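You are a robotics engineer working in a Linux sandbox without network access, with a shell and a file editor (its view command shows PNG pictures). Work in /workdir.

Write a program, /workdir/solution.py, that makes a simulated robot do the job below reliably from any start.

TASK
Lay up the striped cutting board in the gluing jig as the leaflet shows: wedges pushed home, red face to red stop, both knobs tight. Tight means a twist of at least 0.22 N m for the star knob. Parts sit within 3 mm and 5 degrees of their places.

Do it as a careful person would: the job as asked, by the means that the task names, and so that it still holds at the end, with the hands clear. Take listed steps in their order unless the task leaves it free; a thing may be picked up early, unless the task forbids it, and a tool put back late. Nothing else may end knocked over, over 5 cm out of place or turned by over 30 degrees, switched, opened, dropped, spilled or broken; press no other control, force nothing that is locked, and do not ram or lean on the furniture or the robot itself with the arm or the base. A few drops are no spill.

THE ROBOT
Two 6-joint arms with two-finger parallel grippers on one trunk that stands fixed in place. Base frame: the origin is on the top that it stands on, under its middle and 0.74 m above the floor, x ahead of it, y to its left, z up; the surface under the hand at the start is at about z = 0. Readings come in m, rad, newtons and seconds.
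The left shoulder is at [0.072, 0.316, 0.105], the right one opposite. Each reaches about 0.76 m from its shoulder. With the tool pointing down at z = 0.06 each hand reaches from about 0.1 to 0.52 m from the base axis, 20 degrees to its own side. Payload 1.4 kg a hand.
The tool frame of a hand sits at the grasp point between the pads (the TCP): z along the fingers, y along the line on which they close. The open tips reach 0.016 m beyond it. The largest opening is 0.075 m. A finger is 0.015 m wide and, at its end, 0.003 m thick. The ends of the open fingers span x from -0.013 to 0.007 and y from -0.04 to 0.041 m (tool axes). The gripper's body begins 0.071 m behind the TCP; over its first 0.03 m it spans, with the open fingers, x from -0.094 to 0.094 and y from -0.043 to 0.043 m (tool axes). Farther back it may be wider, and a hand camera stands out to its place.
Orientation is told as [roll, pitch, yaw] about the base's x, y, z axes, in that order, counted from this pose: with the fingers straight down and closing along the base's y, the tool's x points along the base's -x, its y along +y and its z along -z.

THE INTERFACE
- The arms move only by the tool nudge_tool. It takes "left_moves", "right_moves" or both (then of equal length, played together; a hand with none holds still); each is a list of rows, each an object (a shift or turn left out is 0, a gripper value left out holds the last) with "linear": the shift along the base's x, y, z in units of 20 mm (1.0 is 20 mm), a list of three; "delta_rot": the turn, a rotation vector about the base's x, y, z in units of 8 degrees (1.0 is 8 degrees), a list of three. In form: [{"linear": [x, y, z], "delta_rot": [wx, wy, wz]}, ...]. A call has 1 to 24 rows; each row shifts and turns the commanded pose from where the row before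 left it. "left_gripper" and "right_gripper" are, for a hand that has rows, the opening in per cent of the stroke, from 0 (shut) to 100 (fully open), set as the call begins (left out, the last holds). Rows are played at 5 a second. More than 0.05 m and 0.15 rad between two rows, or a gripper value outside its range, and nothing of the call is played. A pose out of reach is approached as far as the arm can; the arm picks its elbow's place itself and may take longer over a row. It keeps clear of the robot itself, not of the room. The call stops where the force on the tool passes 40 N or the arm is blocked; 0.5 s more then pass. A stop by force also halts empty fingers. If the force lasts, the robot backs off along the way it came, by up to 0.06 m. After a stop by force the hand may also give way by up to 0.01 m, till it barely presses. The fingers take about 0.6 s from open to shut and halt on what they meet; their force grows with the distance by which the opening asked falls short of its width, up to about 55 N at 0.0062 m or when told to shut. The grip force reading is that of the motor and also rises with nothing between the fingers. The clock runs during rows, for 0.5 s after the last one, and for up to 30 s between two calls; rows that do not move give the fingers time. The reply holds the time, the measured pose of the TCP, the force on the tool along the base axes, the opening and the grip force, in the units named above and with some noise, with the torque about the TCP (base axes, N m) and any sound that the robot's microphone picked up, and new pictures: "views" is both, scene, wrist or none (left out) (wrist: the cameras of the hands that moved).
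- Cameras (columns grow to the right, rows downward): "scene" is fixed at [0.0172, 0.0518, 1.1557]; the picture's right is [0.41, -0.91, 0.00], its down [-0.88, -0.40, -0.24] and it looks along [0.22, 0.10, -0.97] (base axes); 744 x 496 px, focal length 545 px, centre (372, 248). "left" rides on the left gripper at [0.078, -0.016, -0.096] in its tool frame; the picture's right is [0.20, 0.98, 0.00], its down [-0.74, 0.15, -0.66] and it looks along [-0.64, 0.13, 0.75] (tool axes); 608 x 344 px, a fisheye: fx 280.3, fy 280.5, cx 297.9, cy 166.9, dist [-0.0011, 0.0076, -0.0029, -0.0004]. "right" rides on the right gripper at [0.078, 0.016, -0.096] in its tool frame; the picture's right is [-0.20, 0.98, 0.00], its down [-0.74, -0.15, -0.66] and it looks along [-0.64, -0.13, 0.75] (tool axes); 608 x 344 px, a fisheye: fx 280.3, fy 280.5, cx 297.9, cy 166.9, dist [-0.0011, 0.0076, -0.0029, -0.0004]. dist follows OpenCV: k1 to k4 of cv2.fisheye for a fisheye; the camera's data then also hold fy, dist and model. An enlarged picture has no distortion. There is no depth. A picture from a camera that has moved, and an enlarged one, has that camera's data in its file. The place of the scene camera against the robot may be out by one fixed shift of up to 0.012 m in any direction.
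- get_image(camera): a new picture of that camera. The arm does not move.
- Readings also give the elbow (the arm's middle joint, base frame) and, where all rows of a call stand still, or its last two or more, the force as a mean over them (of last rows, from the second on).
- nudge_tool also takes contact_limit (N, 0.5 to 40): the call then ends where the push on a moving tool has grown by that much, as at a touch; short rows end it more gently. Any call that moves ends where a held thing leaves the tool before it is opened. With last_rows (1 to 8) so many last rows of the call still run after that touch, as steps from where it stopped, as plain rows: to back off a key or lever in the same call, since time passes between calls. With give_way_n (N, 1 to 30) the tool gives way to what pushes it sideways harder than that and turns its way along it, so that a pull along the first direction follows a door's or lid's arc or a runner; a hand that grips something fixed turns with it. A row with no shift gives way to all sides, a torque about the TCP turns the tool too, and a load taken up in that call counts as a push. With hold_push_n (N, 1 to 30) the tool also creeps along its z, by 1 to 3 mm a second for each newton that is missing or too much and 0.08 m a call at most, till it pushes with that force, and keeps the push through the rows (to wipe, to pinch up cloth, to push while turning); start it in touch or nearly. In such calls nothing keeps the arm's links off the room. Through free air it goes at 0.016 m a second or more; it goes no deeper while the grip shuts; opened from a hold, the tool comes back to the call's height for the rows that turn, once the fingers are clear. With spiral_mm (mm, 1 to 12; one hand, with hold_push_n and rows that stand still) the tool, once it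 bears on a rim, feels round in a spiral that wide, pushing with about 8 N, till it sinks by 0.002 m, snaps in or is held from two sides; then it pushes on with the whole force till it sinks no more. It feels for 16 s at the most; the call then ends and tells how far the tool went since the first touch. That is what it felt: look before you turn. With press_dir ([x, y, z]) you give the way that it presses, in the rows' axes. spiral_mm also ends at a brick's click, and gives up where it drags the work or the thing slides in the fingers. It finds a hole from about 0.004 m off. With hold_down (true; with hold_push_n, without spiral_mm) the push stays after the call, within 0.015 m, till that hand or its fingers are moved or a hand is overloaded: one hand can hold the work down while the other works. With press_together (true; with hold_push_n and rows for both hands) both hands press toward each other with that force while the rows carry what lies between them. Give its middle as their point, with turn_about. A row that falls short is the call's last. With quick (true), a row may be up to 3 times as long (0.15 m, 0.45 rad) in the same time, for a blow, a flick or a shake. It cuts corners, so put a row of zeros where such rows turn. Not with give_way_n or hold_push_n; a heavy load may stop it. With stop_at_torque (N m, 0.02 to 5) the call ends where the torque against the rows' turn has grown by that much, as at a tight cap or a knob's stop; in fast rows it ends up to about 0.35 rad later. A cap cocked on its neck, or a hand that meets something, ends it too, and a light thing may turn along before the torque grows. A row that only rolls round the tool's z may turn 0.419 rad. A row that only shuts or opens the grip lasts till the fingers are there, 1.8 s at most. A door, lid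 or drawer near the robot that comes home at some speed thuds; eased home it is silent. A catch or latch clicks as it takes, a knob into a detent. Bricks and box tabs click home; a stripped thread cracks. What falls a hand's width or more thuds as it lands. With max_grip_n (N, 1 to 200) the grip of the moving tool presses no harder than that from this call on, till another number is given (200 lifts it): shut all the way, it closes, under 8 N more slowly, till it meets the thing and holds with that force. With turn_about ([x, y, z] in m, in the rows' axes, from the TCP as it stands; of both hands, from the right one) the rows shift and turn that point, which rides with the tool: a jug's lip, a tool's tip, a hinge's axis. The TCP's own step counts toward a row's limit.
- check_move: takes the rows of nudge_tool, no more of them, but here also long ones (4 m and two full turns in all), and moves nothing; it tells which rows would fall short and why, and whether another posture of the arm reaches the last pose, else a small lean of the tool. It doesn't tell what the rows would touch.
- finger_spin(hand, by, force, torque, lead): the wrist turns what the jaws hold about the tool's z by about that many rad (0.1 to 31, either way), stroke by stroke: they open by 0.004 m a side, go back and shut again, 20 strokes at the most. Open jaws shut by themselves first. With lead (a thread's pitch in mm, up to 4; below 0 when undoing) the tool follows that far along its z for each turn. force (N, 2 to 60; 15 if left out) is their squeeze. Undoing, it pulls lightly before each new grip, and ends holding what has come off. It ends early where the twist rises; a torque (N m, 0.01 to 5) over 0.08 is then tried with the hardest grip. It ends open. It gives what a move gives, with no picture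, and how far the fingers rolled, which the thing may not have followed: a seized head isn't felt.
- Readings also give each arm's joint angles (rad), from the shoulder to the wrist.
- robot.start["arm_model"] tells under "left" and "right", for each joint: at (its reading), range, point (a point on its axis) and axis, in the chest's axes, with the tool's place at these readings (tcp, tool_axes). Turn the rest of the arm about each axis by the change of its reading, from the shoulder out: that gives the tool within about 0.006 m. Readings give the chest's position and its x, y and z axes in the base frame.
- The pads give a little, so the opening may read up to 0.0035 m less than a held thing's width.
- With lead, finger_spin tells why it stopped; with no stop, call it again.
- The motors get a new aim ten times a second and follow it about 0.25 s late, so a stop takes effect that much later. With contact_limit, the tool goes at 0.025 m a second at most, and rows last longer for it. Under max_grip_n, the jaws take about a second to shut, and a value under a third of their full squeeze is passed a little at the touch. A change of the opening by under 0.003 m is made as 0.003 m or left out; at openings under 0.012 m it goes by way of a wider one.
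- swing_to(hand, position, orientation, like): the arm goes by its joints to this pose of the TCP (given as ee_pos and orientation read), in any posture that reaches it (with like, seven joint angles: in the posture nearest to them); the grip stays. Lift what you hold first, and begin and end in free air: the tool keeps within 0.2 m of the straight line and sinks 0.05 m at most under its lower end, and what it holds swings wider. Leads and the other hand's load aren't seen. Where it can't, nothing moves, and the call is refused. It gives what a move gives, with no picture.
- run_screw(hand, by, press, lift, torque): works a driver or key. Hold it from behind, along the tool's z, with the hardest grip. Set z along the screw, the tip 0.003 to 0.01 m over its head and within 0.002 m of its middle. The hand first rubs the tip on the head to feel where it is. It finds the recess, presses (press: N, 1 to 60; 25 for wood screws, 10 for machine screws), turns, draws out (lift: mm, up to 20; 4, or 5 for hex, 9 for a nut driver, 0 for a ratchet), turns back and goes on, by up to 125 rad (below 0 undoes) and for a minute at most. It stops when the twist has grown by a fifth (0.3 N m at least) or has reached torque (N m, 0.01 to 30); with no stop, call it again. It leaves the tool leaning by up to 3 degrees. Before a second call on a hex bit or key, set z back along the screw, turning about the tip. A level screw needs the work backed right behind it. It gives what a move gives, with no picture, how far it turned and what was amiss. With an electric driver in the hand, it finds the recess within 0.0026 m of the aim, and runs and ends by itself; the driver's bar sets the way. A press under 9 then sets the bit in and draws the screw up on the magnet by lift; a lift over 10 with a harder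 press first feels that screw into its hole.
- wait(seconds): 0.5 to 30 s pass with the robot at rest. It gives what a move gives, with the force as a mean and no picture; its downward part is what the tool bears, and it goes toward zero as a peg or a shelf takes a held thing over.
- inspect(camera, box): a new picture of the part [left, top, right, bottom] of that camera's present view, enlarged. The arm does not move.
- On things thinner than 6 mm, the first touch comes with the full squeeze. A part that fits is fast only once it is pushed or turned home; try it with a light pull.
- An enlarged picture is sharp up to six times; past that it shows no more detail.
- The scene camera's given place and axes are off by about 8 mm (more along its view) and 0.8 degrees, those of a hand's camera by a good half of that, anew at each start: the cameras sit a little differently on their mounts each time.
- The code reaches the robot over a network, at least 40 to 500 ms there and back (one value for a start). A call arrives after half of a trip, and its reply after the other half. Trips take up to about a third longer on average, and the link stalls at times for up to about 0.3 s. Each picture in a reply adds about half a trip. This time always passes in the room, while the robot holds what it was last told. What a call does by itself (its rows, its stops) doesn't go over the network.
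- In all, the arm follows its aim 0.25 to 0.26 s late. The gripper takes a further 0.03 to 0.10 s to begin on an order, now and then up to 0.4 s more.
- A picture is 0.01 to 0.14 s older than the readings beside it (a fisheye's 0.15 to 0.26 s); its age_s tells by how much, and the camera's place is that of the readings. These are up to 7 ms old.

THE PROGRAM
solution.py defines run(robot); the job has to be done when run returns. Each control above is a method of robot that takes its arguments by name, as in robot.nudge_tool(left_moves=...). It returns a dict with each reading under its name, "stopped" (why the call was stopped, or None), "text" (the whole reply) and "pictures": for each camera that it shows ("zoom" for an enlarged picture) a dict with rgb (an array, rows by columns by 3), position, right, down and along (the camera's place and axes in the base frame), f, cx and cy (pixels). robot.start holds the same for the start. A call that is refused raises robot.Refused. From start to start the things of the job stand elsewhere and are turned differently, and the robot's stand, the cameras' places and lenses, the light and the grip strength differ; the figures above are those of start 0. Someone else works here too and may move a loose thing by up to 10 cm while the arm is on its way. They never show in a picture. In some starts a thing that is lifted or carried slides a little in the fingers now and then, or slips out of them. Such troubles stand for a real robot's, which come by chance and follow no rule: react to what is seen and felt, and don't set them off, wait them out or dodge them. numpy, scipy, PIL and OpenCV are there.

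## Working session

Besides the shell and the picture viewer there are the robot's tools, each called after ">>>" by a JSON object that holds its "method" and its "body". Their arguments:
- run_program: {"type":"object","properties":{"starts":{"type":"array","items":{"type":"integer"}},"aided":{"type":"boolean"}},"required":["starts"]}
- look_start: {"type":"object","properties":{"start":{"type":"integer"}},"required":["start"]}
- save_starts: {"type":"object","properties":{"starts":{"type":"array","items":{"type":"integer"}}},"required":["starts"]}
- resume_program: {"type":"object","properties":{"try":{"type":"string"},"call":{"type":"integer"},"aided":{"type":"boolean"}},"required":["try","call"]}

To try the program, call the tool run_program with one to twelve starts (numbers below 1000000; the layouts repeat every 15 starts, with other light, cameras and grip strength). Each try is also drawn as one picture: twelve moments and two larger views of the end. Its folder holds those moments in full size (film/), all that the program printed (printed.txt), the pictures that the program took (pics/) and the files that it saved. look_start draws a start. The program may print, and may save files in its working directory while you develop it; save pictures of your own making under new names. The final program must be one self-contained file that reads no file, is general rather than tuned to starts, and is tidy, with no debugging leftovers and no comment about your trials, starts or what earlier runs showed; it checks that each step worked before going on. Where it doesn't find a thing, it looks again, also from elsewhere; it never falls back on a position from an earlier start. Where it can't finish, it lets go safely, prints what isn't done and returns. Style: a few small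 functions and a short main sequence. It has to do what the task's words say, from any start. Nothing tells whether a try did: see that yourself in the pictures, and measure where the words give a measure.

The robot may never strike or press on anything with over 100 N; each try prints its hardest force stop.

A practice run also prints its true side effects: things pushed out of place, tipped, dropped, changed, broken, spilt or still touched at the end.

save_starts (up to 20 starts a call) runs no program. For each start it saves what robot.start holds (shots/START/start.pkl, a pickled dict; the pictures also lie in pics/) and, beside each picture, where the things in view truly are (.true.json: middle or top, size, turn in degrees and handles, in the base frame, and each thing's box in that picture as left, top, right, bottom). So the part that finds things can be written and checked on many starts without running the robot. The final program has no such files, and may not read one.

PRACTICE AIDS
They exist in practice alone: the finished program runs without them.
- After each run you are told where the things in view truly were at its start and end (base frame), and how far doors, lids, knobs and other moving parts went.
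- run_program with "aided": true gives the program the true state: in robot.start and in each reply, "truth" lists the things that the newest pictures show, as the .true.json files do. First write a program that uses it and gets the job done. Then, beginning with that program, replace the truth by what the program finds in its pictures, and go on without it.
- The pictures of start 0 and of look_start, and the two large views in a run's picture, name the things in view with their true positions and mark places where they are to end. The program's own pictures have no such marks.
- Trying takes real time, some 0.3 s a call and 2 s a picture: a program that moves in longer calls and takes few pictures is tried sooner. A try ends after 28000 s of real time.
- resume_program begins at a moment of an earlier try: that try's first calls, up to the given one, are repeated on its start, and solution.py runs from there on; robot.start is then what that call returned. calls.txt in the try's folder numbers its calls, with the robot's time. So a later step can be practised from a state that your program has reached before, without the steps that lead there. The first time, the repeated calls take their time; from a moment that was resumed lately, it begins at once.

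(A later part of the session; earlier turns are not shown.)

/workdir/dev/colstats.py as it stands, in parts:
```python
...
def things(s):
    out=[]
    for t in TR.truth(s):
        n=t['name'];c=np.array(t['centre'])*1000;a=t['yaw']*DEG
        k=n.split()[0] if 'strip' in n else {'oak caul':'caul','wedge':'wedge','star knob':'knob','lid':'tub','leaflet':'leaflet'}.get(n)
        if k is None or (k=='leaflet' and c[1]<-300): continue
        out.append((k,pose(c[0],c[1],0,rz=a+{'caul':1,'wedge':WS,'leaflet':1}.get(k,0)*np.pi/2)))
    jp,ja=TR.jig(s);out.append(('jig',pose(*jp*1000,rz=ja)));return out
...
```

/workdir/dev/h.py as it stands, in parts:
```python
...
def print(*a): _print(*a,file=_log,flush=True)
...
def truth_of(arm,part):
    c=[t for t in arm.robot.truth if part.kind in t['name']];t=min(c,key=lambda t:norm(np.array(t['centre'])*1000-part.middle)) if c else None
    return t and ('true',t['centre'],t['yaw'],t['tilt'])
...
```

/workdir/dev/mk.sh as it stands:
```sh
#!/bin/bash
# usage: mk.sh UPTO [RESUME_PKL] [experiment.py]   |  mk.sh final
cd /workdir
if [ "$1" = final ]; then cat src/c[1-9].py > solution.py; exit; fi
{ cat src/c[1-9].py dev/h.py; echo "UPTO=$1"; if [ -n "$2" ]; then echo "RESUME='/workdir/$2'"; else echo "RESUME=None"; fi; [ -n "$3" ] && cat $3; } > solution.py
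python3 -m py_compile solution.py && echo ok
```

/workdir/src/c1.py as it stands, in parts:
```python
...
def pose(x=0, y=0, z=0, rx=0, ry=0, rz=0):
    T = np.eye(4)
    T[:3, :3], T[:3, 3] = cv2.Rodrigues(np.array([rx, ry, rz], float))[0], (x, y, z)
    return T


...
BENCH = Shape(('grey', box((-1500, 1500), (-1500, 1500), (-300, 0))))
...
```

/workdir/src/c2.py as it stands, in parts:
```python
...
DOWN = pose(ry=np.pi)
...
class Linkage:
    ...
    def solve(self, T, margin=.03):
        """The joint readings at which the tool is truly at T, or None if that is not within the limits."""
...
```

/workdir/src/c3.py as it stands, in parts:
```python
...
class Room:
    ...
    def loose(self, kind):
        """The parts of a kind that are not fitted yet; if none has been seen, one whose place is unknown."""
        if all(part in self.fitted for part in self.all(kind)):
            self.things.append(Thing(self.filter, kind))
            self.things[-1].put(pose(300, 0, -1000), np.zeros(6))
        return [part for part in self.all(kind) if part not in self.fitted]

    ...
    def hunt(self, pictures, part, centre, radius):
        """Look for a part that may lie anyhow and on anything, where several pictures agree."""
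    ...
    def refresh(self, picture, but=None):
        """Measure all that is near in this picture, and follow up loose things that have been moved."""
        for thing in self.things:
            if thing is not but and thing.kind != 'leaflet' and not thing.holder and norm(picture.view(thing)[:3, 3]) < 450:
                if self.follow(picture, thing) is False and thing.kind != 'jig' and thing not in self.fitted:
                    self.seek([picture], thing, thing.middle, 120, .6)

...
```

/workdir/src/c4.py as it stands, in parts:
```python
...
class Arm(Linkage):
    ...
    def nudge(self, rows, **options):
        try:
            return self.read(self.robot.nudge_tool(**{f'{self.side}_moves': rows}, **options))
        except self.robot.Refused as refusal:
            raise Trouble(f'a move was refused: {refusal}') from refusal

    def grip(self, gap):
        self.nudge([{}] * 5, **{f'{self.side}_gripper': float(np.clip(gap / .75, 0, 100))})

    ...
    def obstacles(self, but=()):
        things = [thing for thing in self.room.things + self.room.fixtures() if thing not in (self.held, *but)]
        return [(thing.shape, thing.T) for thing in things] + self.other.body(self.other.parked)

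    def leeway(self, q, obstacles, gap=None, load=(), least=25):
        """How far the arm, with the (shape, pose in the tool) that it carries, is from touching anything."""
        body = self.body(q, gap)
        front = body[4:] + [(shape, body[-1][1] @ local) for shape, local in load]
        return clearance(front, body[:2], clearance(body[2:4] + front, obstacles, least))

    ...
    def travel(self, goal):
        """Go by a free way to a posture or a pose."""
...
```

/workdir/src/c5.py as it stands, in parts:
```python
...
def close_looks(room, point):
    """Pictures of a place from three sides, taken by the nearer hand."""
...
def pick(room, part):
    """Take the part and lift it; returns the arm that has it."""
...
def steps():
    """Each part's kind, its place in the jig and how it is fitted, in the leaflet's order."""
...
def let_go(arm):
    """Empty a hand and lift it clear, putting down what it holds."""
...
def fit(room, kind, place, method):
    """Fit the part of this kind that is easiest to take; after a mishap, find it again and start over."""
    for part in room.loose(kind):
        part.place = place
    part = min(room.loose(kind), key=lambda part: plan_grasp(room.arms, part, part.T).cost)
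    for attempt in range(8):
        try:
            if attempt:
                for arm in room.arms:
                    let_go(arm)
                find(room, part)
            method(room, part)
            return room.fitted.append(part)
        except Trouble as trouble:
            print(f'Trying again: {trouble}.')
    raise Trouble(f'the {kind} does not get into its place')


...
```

View /workdir/dev/m3.png

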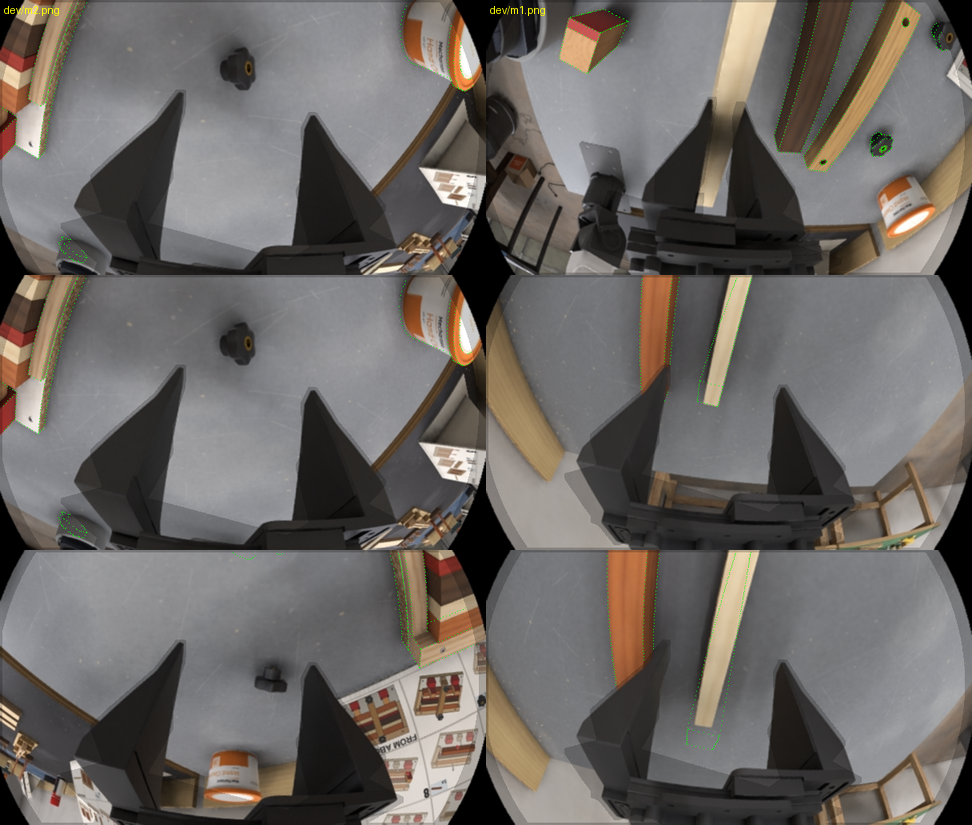

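```bash
cd /workdir && cat > dev/x2.py <<'E'
def drop(room,part,rs):
    arm=pick(room,part)
    for _ in range(60):
        x,y=rs.uniform((170,-120),(440,480)) if arm.side=='left' else rs.uniform((170,-300),(420,50))
        T=pose(x,y,rs.uniform(85,135),*rs.normal(0,.25,2))@pose(rz=np.arctan2(y-arm.base[1,3],x-60)+rs.uniform(-1.5,1.5))@DOWN;q=arm.solve(T,.1)
        if q is not None and arm.leeway(q,arm.obstacles()+[(BENCH,pose())],75,[(part.shape,part.local)],50)>32: arm.travel(q);break
    a=rs.uniform(0,6.28);row={'linear':[.7*np.cos(a),.7*np.sin(a),0]}
    arm.nudge([row]*2+[{}]*3,**{arm.side+'_gripper':100.});arm.gap=0
    let_go(arm)
def experiment(room):
    rs=np.random.default_rng(int(room.left.q[1]*1e6+room.things[3].T[0,3]*100)%10000)
    for kind in rs.permutation(['knob','wedge','padauk','maple','cherry','caul','knob','wedge']):
        part=room.loose(kind)[0];part.place=[s[1] for s in steps() if s[0]==kind][0]
        try:
            drop(room,part,rs);P=list(close_looks(room,part.middle))
            print('SAMPLE',kind,room.things.index(part),*[p.n for p in P])
            for p in P: room.refresh(p,part)
            print('HUNT',room.hunt(P,part,part.middle,250),part.middle,part.T[2,:3],truth_of(room.left,part))
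        except Trouble as e:
            print('Trying again',e)
            for a in room.arms:
                with contextlib.suppress(Trouble): let_go(a)
        room.fitted.append(part)
E
dev/mk.sh 11 "" dev/x2.py
```

```text
ok
```

>>> {"method": "run_program", "body": {"starts": [30,32,34,36,39,42], "aided": true}}

```text
start 30: the program ran to its end; ended at 753 s after 347 calls; force stops 0; side effects: none; picture: runs/034_start30/film.png
truly, at the start (base frame, m): cherry strip middle [0.308, 0.511, 0.015], turned -74.0 degrees; maple strip middle [0.231, -0.075, 0.015], turned 96.0 degrees; walnut strip middle [0.142, 0.052, 0.015], turned -89.0 degrees; padauk strip middle [0.232, 0.544, 0.015], turned -91.0 degrees; maple strip middle [0.521, 0.519, 0.015], turned 179.0 degrees; cherry strip middle [0.188, 0.405, 0.015], turned 88.0 degrees; wedge middle [0.453, -0.183, 0.033], turned -151.0 degrees; wedge middle [0.409, -0.042, 0.033], turned 90.0 degrees; oak caul middle [0.334, -0.06, 0.013], turned 0.0 degrees; star knob middle [0.387, -0.244, 0.012], turned 105.0 degrees; star knob middle [0.495, -0.294, 0.012], turned -11.0 degrees; lid middle [0.637, -0.26, 0.088], turned -90.0 degrees; hand cleaner tub middle [0.637, -0.26, 0.045], turned -90.0 degrees
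truly, at the end (base frame, m): cherry strip middle [0.171, -0.011, 0.015], turned 88.0 degrees; maple strip middle [0.224, -0.075, 0.015], turned 98.0 degrees; walnut strip middle [0.134, 0.052, 0.015], turned -89.0 degrees; padauk strip middle [0.237, 0.034, 0.03], turned 110.0 degrees; maple strip middle [0.24, 0.375, 0.029], turned -127.0 degrees; cherry strip middle [0.184, 0.406, 0.015], turned 88.0 degrees; wedge middle [0.322, -0.244, 0.015], turned 73.0 degrees; wedge middle [0.441, -0.136, 0.015], turned 124.0 degrees; oak caul middle [0.277, -0.04, 0.016], turned 172.0 degrees; star knob middle [0.384, -0.264, 0.012], turned 107.0 degrees; star knob middle [0.392, -0.217, 0.012], turned -88.0 degrees; leaflet middle [0.594, 0.2, 0.133], turned -95.0 degrees; narrow rail middle [0.172, -0.691, 0.01], turned -89.0 degrees; wide rail middle [0.172, -0.774, 0.01], turned -91.0 degrees; narrow rail middle [0.172, -0.862, 0.01], turned -88.0 degrees
fitted 8 calls 347 cpu 122

start 32: the program ran to its end; ended at 795 s after 381 calls; force stops 0; side effects: none; picture: runs/034_start32/film.png
truly, at the start (base frame, m): cherry strip middle [0.37, 0.631, 0.015], turned 94.0 degrees; maple strip middle [0.165, 0.067, 0.015], turned 82.0 degrees; walnut strip middle [0.3, -0.066, 0.015], turned -92.0 degrees; padauk strip middle [0.143, 0.611, 0.015], turned -49.0 degrees; maple strip middle [0.452, 0.619, 0.015], turned -86.0 degrees; cherry strip middle [0.277, 0.598, 0.015], turned -92.0 degrees; wedge middle [0.404, -0.003, 0.033], turned 53.0 degrees; wedge middle [0.499, -0.185, 0.033], turned -112.0 degrees; oak caul middle [0.384, -0.191, 0.013], turned -174.0 degrees; star knob middle [0.196, -0.11, 0.012], turned -141.0 degrees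; star knob middle [0.495, -0.059, 0.012], turned 163.0 degrees; leaflet middle [0.601, 0.272, 0.133], turned -93.0 degrees; lid middle [0.637, -0.21, 0.088], turned -90.0 degrees; hand cleaner tub middle [0.637, -0.21, 0.045], turned -90.0 degrees; leaflet middle [0.586, -0.67, 0.133], turned -90.0 degrees; narrow rail middle [0.172, -0.641, 0.01], turned -89.0 degrees
truly, at the end (base frame, m): cherry strip middle [0.393, -0.119, 0.031], turned -149.0 degrees; maple strip middle [0.165, 0.067, 0.015], turned 82.0 degrees; walnut strip middle [0.299, -0.066, 0.015], turned -93.0 degrees; padauk strip middle [0.182, 0.033, 0.034], turned -155.0 degrees; maple strip middle [0.292, 0.453, 0.009], turned -169.0 degrees; cherry strip middle [0.273, 0.602, 0.015], turned -94.0 degrees; wedge middle [0.438, 0.075, 0.015], turned -44.0 degrees; wedge middle [0.264, -0.38, 0.012], turned 90.0 degrees; oak caul middle [0.507, -0.1, 0.016], turned 166.0 degrees; star knob middle [0.356, 0.548, 0.015], turned 117.0 degrees; star knob middle [0.283, 0.327, 0.033], turned -44.0 degrees; leaflet middle [0.601, 0.272, 0.133], turned -93.0 degrees; narrow rail middle [0.172, -0.641, 0.01], turned -89.0 degrees; wide rail middle [0.172, -0.724, 0.01], turned -91.0 degrees; narrow rail middle [0.172, -0.812, 0.01], turned -88.0 degrees
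fitted 8 calls 381 cpu 120

start 34: the program ran to its end; ended at 796 s after 361 calls; force stops 1, the hardest at 42 N; side effects: none; picture: runs/034_start34/film.png
truly, at the start (base frame, m): cherry strip middle [0.367, 0.565, 0.015], turned -92.0 degrees; maple strip middle [0.192, 0.163, 0.015], turned -79.0 degrees; walnut strip middle [0.296, -0.09, 0.015], turned -82.0 degrees; padauk strip middle [0.16, 0.568, 0.015], turned -94.0 degrees; maple strip middle [0.529, 0.513, 0.015], turned 48.0 degrees; cherry strip middle [0.303, 0.519, 0.015], turned -90.0 degrees; wedge middle [0.347, -0.252, 0.033], turned 149.0 degrees; wedge middle [0.53, -0.106, 0.033], turned 88.0 degrees; oak caul middle [0.372, -0.067, 0.013], turned 2.0 degrees; star knob middle [0.126, -0.005, 0.012], turned -83.0 degrees; star knob middle [0.184, -0.159, 0.012], turned -136.0 degrees; lid middle [0.637, -0.26, 0.088], turned -90.0 degrees; hand cleaner tub middle [0.637, -0.26, 0.045], turned -90.0 degrees
truly, at the end (base frame, m): 
fitted 8 calls 361 cpu 119

start 36: the program ran to its end; ended at 790 s after 325 calls; force stops 0; side effects: none; picture: runs/034_start36/film.png
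truly, at the start (base frame, m): cherry strip middle [0.449, 0.58, 0.015], turned 85.0 degrees; maple strip middle [0.216, -0.014, 0.015], turned -89.0 degrees; walnut strip middle [0.299, -0.006, 0.015], turned -82.0 degrees; padauk strip middle [0.147, 0.25, 0.015], turned -99.0 degrees; maple strip middle [0.375, 0.571, 0.015], turned -95.0 degrees; cherry strip middle [0.127, 0.653, 0.015], turned 80.0 degrees; wedge middle [0.098, -0.022, 0.033], turned 158.0 degrees; wedge middle [0.483, 0.273, 0.033], turned -5.0 degrees; oak caul middle [0.376, -0.037, 0.013], turned -1.0 degrees; star knob middle [0.459, 0.084, 0.012], turned 148.0 degrees; star knob middle [0.463, -0.097, 0.012], turned -173.0 degrees; leaflet middle [0.623, 0.251, 0.133], turned -91.0 degrees; lid middle [0.637, -0.21, 0.088], turned -90.0 degrees; hand cleaner tub middle [0.637, -0.21, 0.045], turned -90.0 degrees; leaflet middle [0.586, -0.67, 0.133], turned -90.0 degrees
truly, at the end (base frame, m): cherry strip middle [0.352, 0.314, 0.039], turned -74.0 degrees; maple strip middle [0.216, -0.014, 0.015], turned -89.0 degrees; walnut strip middle [0.299, -0.006, 0.015], turned -82.0 degrees; padauk strip middle [0.145, 0.262, 0.015], turned -102.0 degrees; maple strip middle [0.25, 0.495, 0.009], turned 153.0 degrees; cherry strip middle [0.127, 0.653, 0.015], turned 80.0 degrees; wedge middle [0.296, 0.531, 0.015], turned -141.0 degrees; wedge middle [0.483, 0.273, 0.033], turned -5.0 degrees; oak caul middle [0.221, 0.149, 0.033], turned 0.0 degrees; star knob middle [0.183, -0.203, 0.018], turned -74.0 degrees; star knob middle [0.431, -0.075, 0.012], turned -167.0 degrees; narrow rail middle [0.172, -0.641, 0.01], turned -89.0 degrees; leaflet middle [0.623, 0.251, 0.133], turned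 -91.0 degrees; wide rail middle [0.172, -0.724, 0.01], turned -91.0 degrees; narrow rail middle [0.172, -0.812, 0.01], turned -88.0 degrees
fitted 8 calls 325 cpu 108

start 39: the program ran to its end; ended at 705 s after 331 calls; force stops 0; side effects: none; picture: runs/034_start39/film.png
truly, at the start (base frame, m): cherry strip middle [0.364, 0.556, 0.015], turned -89.0 degrees; maple strip middle [0.156, 0.153, 0.015], turned 109.0 degrees; walnut strip middle [0.281, -0.095, 0.015], turned -101.0 degrees; padauk strip middle [0.121, 0.574, 0.015], turned 128.0 degrees; maple strip middle [0.551, 0.597, 0.015], turned 55.0 degrees; cherry strip middle [0.278, 0.524, 0.015], turned -96.0 degrees; wedge middle [0.444, -0.186, 0.033], turned 169.0 degrees; wedge middle [0.36, 0.041, 0.033], turned 57.0 degrees; oak caul middle [0.369, -0.188, 0.013], turned -173.0 degrees; star knob middle [0.168, 0.001, 0.012], turned -90.0 degrees; star knob middle [0.451, -0.093, 0.012], turned -64.0 degrees; lid middle [0.637, -0.26, 0.088], turned -90.0 degrees; hand cleaner tub middle [0.637, -0.26, 0.045], turned -90.0 degrees
truly, at the end (base frame, m): cherry strip middle [0.266, 0.092, 0.032], turned -127.0 degrees; maple strip middle [0.314, 0.403, 0.022], turned -148.0 degrees; walnut strip middle [0.28, -0.095, 0.015], turned -103.0 degrees; padauk strip middle [0.219, 0.39, 0.036], turned -18.0 degrees; maple strip middle [0.551, 0.597, 0.015], turned 55.0 degrees; cherry strip middle [0.276, 0.526, 0.015], turned -97.0 degrees; wedge middle [0.308, -0.143, 0.032], turned 167.0 degrees; wedge middle [0.37, 0.021, 0.015], turned 66.0 degrees; oak caul middle [0.323, 0.061, 0.037], turned -90.0 degrees; star knob middle [0.164, -0.004, 0.012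], turned -92.0 degrees; star knob middle [0.448, -0.048, 0.012], turned -4.0 degrees; narrow rail middle [0.172, -0.691, 0.01], turned -89.0 degrees; wide rail middle [0.172, -0.774, 0.01], turned -91.0 degrees; narrow rail middle [0.172, -0.862, 0.01], turned -88.0 degrees; leaflet middle [0.622, 0.234, 0.133], turned -91.0 degrees
fitted 8 calls 331 cpu 114

start 42: the program ran to its end; ended at 513 s after 235 calls; force stops 0; side effects: none; picture: runs/034_start42/film.png
truly, at the start (base frame, m): cherry strip middle [0.297, 0.592, 0.015], turned 94.0 degrees; maple strip middle [0.187, -0.02, 0.015], turned -91.0 degrees; walnut strip middle [0.367, -0.253, 0.015], turned -18.0 degrees; padauk strip middle [0.037, 0.499, 0.015], turned -156.0 degrees; maple strip middle [0.399, 0.562, 0.015], turned 105.0 degrees; cherry strip middle [0.241, 0.547, 0.015], turned -89.0 degrees; wedge middle [0.496, -0.047, 0.033], turned -95.0 degrees; wedge middle [0.458, -0.136, 0.033], turned -133.0 degrees; oak caul middle [0.248, -0.059, 0.013], turned -7.0 degrees; star knob middle [0.098, -0.058, 0.012], turned -89.0 degrees; star knob middle [0.106, 0.006, 0.012], turned -127.0 degrees; leaflet middle [0.577, 0.235, 0.133], turned -91.0 degrees; lid middle [0.587, -0.21, 0.088], turned -90.0 degrees; hand cleaner tub middle [0.587, -0.21, 0.045], turned -90.0 degrees; leaflet middle [0.536, -0.67, 0.133], turned -90.0 degrees
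truly, at the end (base frame, m): cherry strip middle [0.297, 0.592, 0.015], turned 94.0 degrees; maple strip middle [0.187, -0.02, 0.015], turned -91.0 degrees; walnut strip middle [0.367, -0.253, 0.015], turned -18.0 degrees; padauk strip middle [0.303, 0.265, 0.038], turned 87.0 degrees; maple strip middle [0.117, 0.479, 0.025], turned 16.0 degrees; cherry strip middle [0.241, 0.547, 0.015], turned -89.0 degrees; wedge middle [0.496, -0.047, 0.033], turned -95.0 degrees; wedge middle [0.371, -0.175, 0.015], turned 42.0 degrees; oak caul middle [0.248, -0.059, 0.013], turned -7.0 degrees; star knob middle [0.098, -0.058, 0.012], turned -89.0 degrees; star knob middle [0.106, 0.006, 0.012], turned -127.0 degrees; narrow rail middle [0.122, -0.641, 0.01], turned -89.0 degrees; wide rail middle [0.122, -0.724, 0.01], turned -91.0 degrees; narrow rail middle [0.122, -0.812, 0.01], turned -88.0 degrees; leaflet middle [0.536, -0.67, 0.133], turned -90.0 degrees; leaflet middle [0.579, 0.234, 0.133], turned -91.0 degrees
fitted 8 calls 235 cpu 75
```

```bash
cd /workdir; ls; ls runs | tail -20; grep -E "SAMPLE|HUNT|Trying" runs/034_*/log.txt | cut -c1-230
```

```text
__pycache__
dev
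pics
runs
shots
solution.py
src
start0
030_start16
030_start17
030_start18
030_start19
030_start20
030_start21
031_start22
031_start23
031_start24
031_start25
031_start26
031_start27
031_start28
031_start29
034_start30
034_start32
034_start34
034_start36
034_start39
034_start42
runs/034_start30/log.txt:SAMPLE caul 3 81 84 87
runs/034_start30/log.txt:HUNT True [271.55 -40.61  16.42] [ 0. -1. -0.] ('true', [0.276, -0.04, 0.016], 170.0, 90)
runs/034_start30/log.txt:SAMPLE knob 12 117 120 123
runs/034_start30/log.txt:HUNT False [ 343.29 -130.67   10.82] [-0.    0.01  1.  ] ('true', [0.392, -0.216, 0.022], -82.0, 128)
runs/034_start30/log.txt:SAMPLE wedge 10 153 156 159
runs/034_start30/log.txt:HUNT False [ 129.06 -151.69   28.95] [0.01 0.01 1.  ] ('true', [0.322, -0.243, 0.015], -178.0, 90)
runs/034_start30/log.txt:SAMPLE padauk 4 193 196 199
runs/034_start30/log.txt:HUNT False [358.49 556.    11.01] [-0.   -0.01  1.  ] ('true', [0.243, 0.031, 0.032], 116.0, 74)
runs/034_start30/log.txt:Trying again a finger has landed on something at the knob
runs/034_start30/log.txt:SAMPLE cherry 7 262 265 268
runs/034_start30/log.txt:HUNT False [275.24 560.1   12.23] [ 0.   -0.01  1.  ] ('true', [0.188, 0.405, 0.015], 88.0, 0)
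runs/034_start30/log.txt:SAMPLE wedge 11 303 306 309
runs/034_start30/log.txt:HUNT False [379.64 -42.47  29.97] [0.01 0.01 1.  ] ('true', [0.441, -0.136, 0.015], 124.0, 83)
runs/034_start30/log.txt:SAMPLE maple 5 341 344 347
runs/034_start30/log.txt:HUNT True [234.85 377.16  35.12] [-0.17  0.8   0.58] ('true', [0.24, 0.375, 0.029], -127.0, 85)
runs/034_start32/log.txt:SAMPLE wedge 10 80 83 86
runs/034_start32/log.txt:HUNT True [433.61  70.89  15.42] [-0.01  1.    0.05] ('true', [0.438, 0.075, 0.015], -44.0, 90)
runs/034_start32/log.txt:SAMPLE cherry 7 123 126 129
runs/034_start32/log.txt:HUNT True [337.56 -67.99  40.18] [ 0.19 -0.98 -0.1 ] ('true', [0.342, -0.066, 0.038], -155.0, 96)
runs/034_start32/log.txt:SAMPLE padauk 4 161 164 167
runs/034_start32/log.txt:HUNT False [167.33 425.17  10.44] [0.01 0.   1.  ] ('true', [0.182, 0.033, 0.034], -155.0, 82)
runs/034_start32/log.txt:SAMPLE knob 12 204 207 210
runs/034_start32/log.txt:HUNT False [352.09 492.41   6.62] [0. 0. 1.] ('true', [0.283, 0.327, 0.033], -44.0, 52)
runs/034_start32/log.txt:SAMPLE caul 3 247 250 253
runs/034_start32/log.txt:HUNT False [ 169.23 -204.36    8.5 ] [-0.01  0.01  1.  ] ('true', [0.507, -0.1, 0.016], 166.0, 90)
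runs/034_start32/log.txt:SAMPLE knob 13 285 288 291
runs/034_start32/log.txt:HUNT False [364.24 581.49   6.9 ] [0. 0. 1.] ('true', [0.356, 0.548, 0.015], 117.0, 55)
runs/034_start32/log.txt:SAMPLE wedge 11 331 334 337
runs/034_start32/log.txt:HUNT False [217.36 -29.13  29.25] [-0.    0.01  1.  ] ('true', [0.438, 0.075, 0.015], -44.0, 90)
runs/034_start32/log.txt:SAMPLE maple 5 375 378 381
runs/034_start32/log.txt:HUNT True [288.51 449.3    8.38] [-0.    1.    0.01] ('true', [0.292, 0.453, 0.009], -169.0, 90)
runs/034_start34/log.txt:SAMPLE wedge 10 84 87 90
runs/034_start34/log.txt:HUNT False [190.62 -78.25  26.85] [0. 0. 1.] ('true', [0.347, -0.252, 0.033], 149.0, 0)
runs/034_start34/log.txt:SAMPLE padauk 4 123 126 129
runs/034_start34/log.txt:HUNT False [144.35 461.61  10.47] [-0. -0.  1.] ('true', [0.235, 0.042, 0.028], 104.0, 48)
runs/034_start34/log.txt:SAMPLE knob 12 176 179 182
runs/034_start34/log.txt:HUNT False [113.32 152.61  19.4 ] [0. 0. 1.] ('true', [0.184, -0.159, 0.012], -136.0, 0)
runs/034_start34/log.txt:SAMPLE knob 13 214 217 220
runs/034_start34/log.txt:HUNT False [ 146.21 -149.87   13.96] [ 0. -0.  1.] ('true', [0.222, -0.058, 0.124], -76.0, 1)
runs/034_start34/log.txt:Trying again the left arm stopped in row 2 (left hand): the force on the tool passed its limit at 42 N (the readings are from after the stop); the commanded pose is now the measured one
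runs/034_start34/log.txt:SAMPLE cherry 7 275 278 281
runs/034_start34/log.txt:HUNT True [276.79 492.07  33.76] [-0.15 -0.07  0.99] ('true', [0.303, 0.519, 0.015], -90.0, 0)
runs/034_start34/log.txt:SAMPLE caul 3 320 323 326
runs/034_start34/log.txt:HUNT True [393.69   9.37  29.15] [-0.13 -0.03  0.99] ('true', [0.369, -0.068, 0.013], 1.0, 0)
runs/034_start34/log.txt:SAMPLE wedge 11 355 358 361
runs/034_start34/log.txt:HUNT False [132.22  -0.12  27.96] [ 0. -0.  1.] ('true', [0.347, -0.252, 0.033], 149.0, 0)
runs/034_start36/log.txt:SAMPLE wedge 10 77 80 83
runs/034_start36/log.txt:HUNT True [286.28 525.88  14.76] [ 0.03 -1.   -0.07] ('true', [0.293, 0.525, 0.015], -148.0, 90)
runs/034_start36/log.txt:Trying again the wedge is gone
runs/034_start36/log.txt:SAMPLE maple 5 133 136 139
runs/034_start36/log.txt:HUNT True [243.69 495.23   8.84] [-0.01  1.    0.02] ('true', [0.25, 0.495, 0.009], 153.0, 90)
runs/034_start36/log.txt:SAMPLE knob 12 176 179 182
runs/034_start36/log.txt:HUNT False [ 138.39 -148.6     8.77] [0.   0.01 1.  ] ('true', [0.183, -0.203, 0.018], -74.0, 90)
runs/034_start36/log.txt:SAMPLE caul 3 224 227 230
runs/034_start36/log.txt:HUNT True [217.55 142.34  39.13] [-0.07  1.    0.  ] ('true', [0.221, 0.149, 0.033], 0.0, 92)
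runs/034_start36/log.txt:Trying again the knob is not in the hand as it should be
runs/034_start36/log.txt:Trying again a finger has landed on something at the padauk
runs/034_start36/log.txt:SAMPLE cherry 7 319 322 325
runs/034_start36/log.txt:HUNT False [380.5  590.92  14.76] [-0.01 -0.01  1.  ] ('true', [0.127, 0.653, 0.015], 80.0, 0)
runs/034_start39/log.txt:SAMPLE wedge 10 83 86 89
runs/034_start39/log.txt:HUNT True [ 299.68 -149.21   35.58] [0.08 0.84 0.54] ('true', [0.307, -0.143, 0.032], 170.0, 53)
runs/034_start39/log.txt:SAMPLE cherry 7 120 123 126
runs/034_start39/log.txt:HUNT False [382.53 543.64  14.23] [ 0.01 -0.01  1.  ] ('true', [0.278, 0.524, 0.015], -96.0, 0)
runs/034_start39/log.txt:Trying again a finger has landed on something at the knob
runs/034_start39/log.txt:SAMPLE wedge 11 180 183 186
runs/034_start39/log.txt:HUNT False [ 170.6  -118.08   29.78] [0. 0. 1.] ('true', [0.307, -0.143, 0.032], 170.0, 53)
runs/034_start39/log.txt:SAMPLE caul 3 215 218 221
runs/034_start39/log.txt:HUNT True [315.71  59.19  36.17] [ 0.15  0.96 -0.23] ('true', [0.323, 0.061, 0.037], -90.0, 103)
runs/034_start39/log.txt:Trying again the knob is not in the hand as it should be
runs/034_start39/log.txt:SAMPLE maple 5 289 292 295
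runs/034_start39/log.txt:HUNT False [121.74 176.95  40.8 ] [-0.  0.  1.] ('true', [0.314, 0.401, 0.022], -151.0, 81)
runs/034_start39/log.txt:SAMPLE padauk 4 325 328 331
runs/034_start39/log.txt:HUNT False [183.47 496.98  11.26] [ 0. -0.  1.] ('true', [0.219, 0.39, 0.036], -18.0, 74)
runs/034_start42/log.txt:Trying again the knob is gone
runs/034_start42/log.txt:Trying again the wedge is gone
runs/034_start42/log.txt:Trying again the cherry is gone
runs/034_start42/log.txt:SAMPLE maple 5 127 130 133
runs/034_start42/log.txt:HUNT False [471.76 538.18  39.  ] [ 0.   -0.03  1.  ] ('true', [0.117, 0.478, 0.025], 16.0, 92)
runs/034_start42/log.txt:Trying again the caul is gone
runs/034_start42/log.txt:SAMPLE wedge 11 176 179 182
runs/034_start42/log.txt:HUNT False [ 373.95 -102.1    29.05] [-0.01 -0.    1.  ] ('true', [0.371, -0.175, 0.015], 42.0, 90)
runs/034_start42/log.txt:Trying again the knob is gone
runs/034_start42/log.txt:SAMPLE padauk 4 229 232 235
runs/034_start42/log.txt:HUNT False [131.5  507.96  24.33] [-0.  0.  1.] ('true', [0.303, 0.265, 0.038], 87.0, 3)
```

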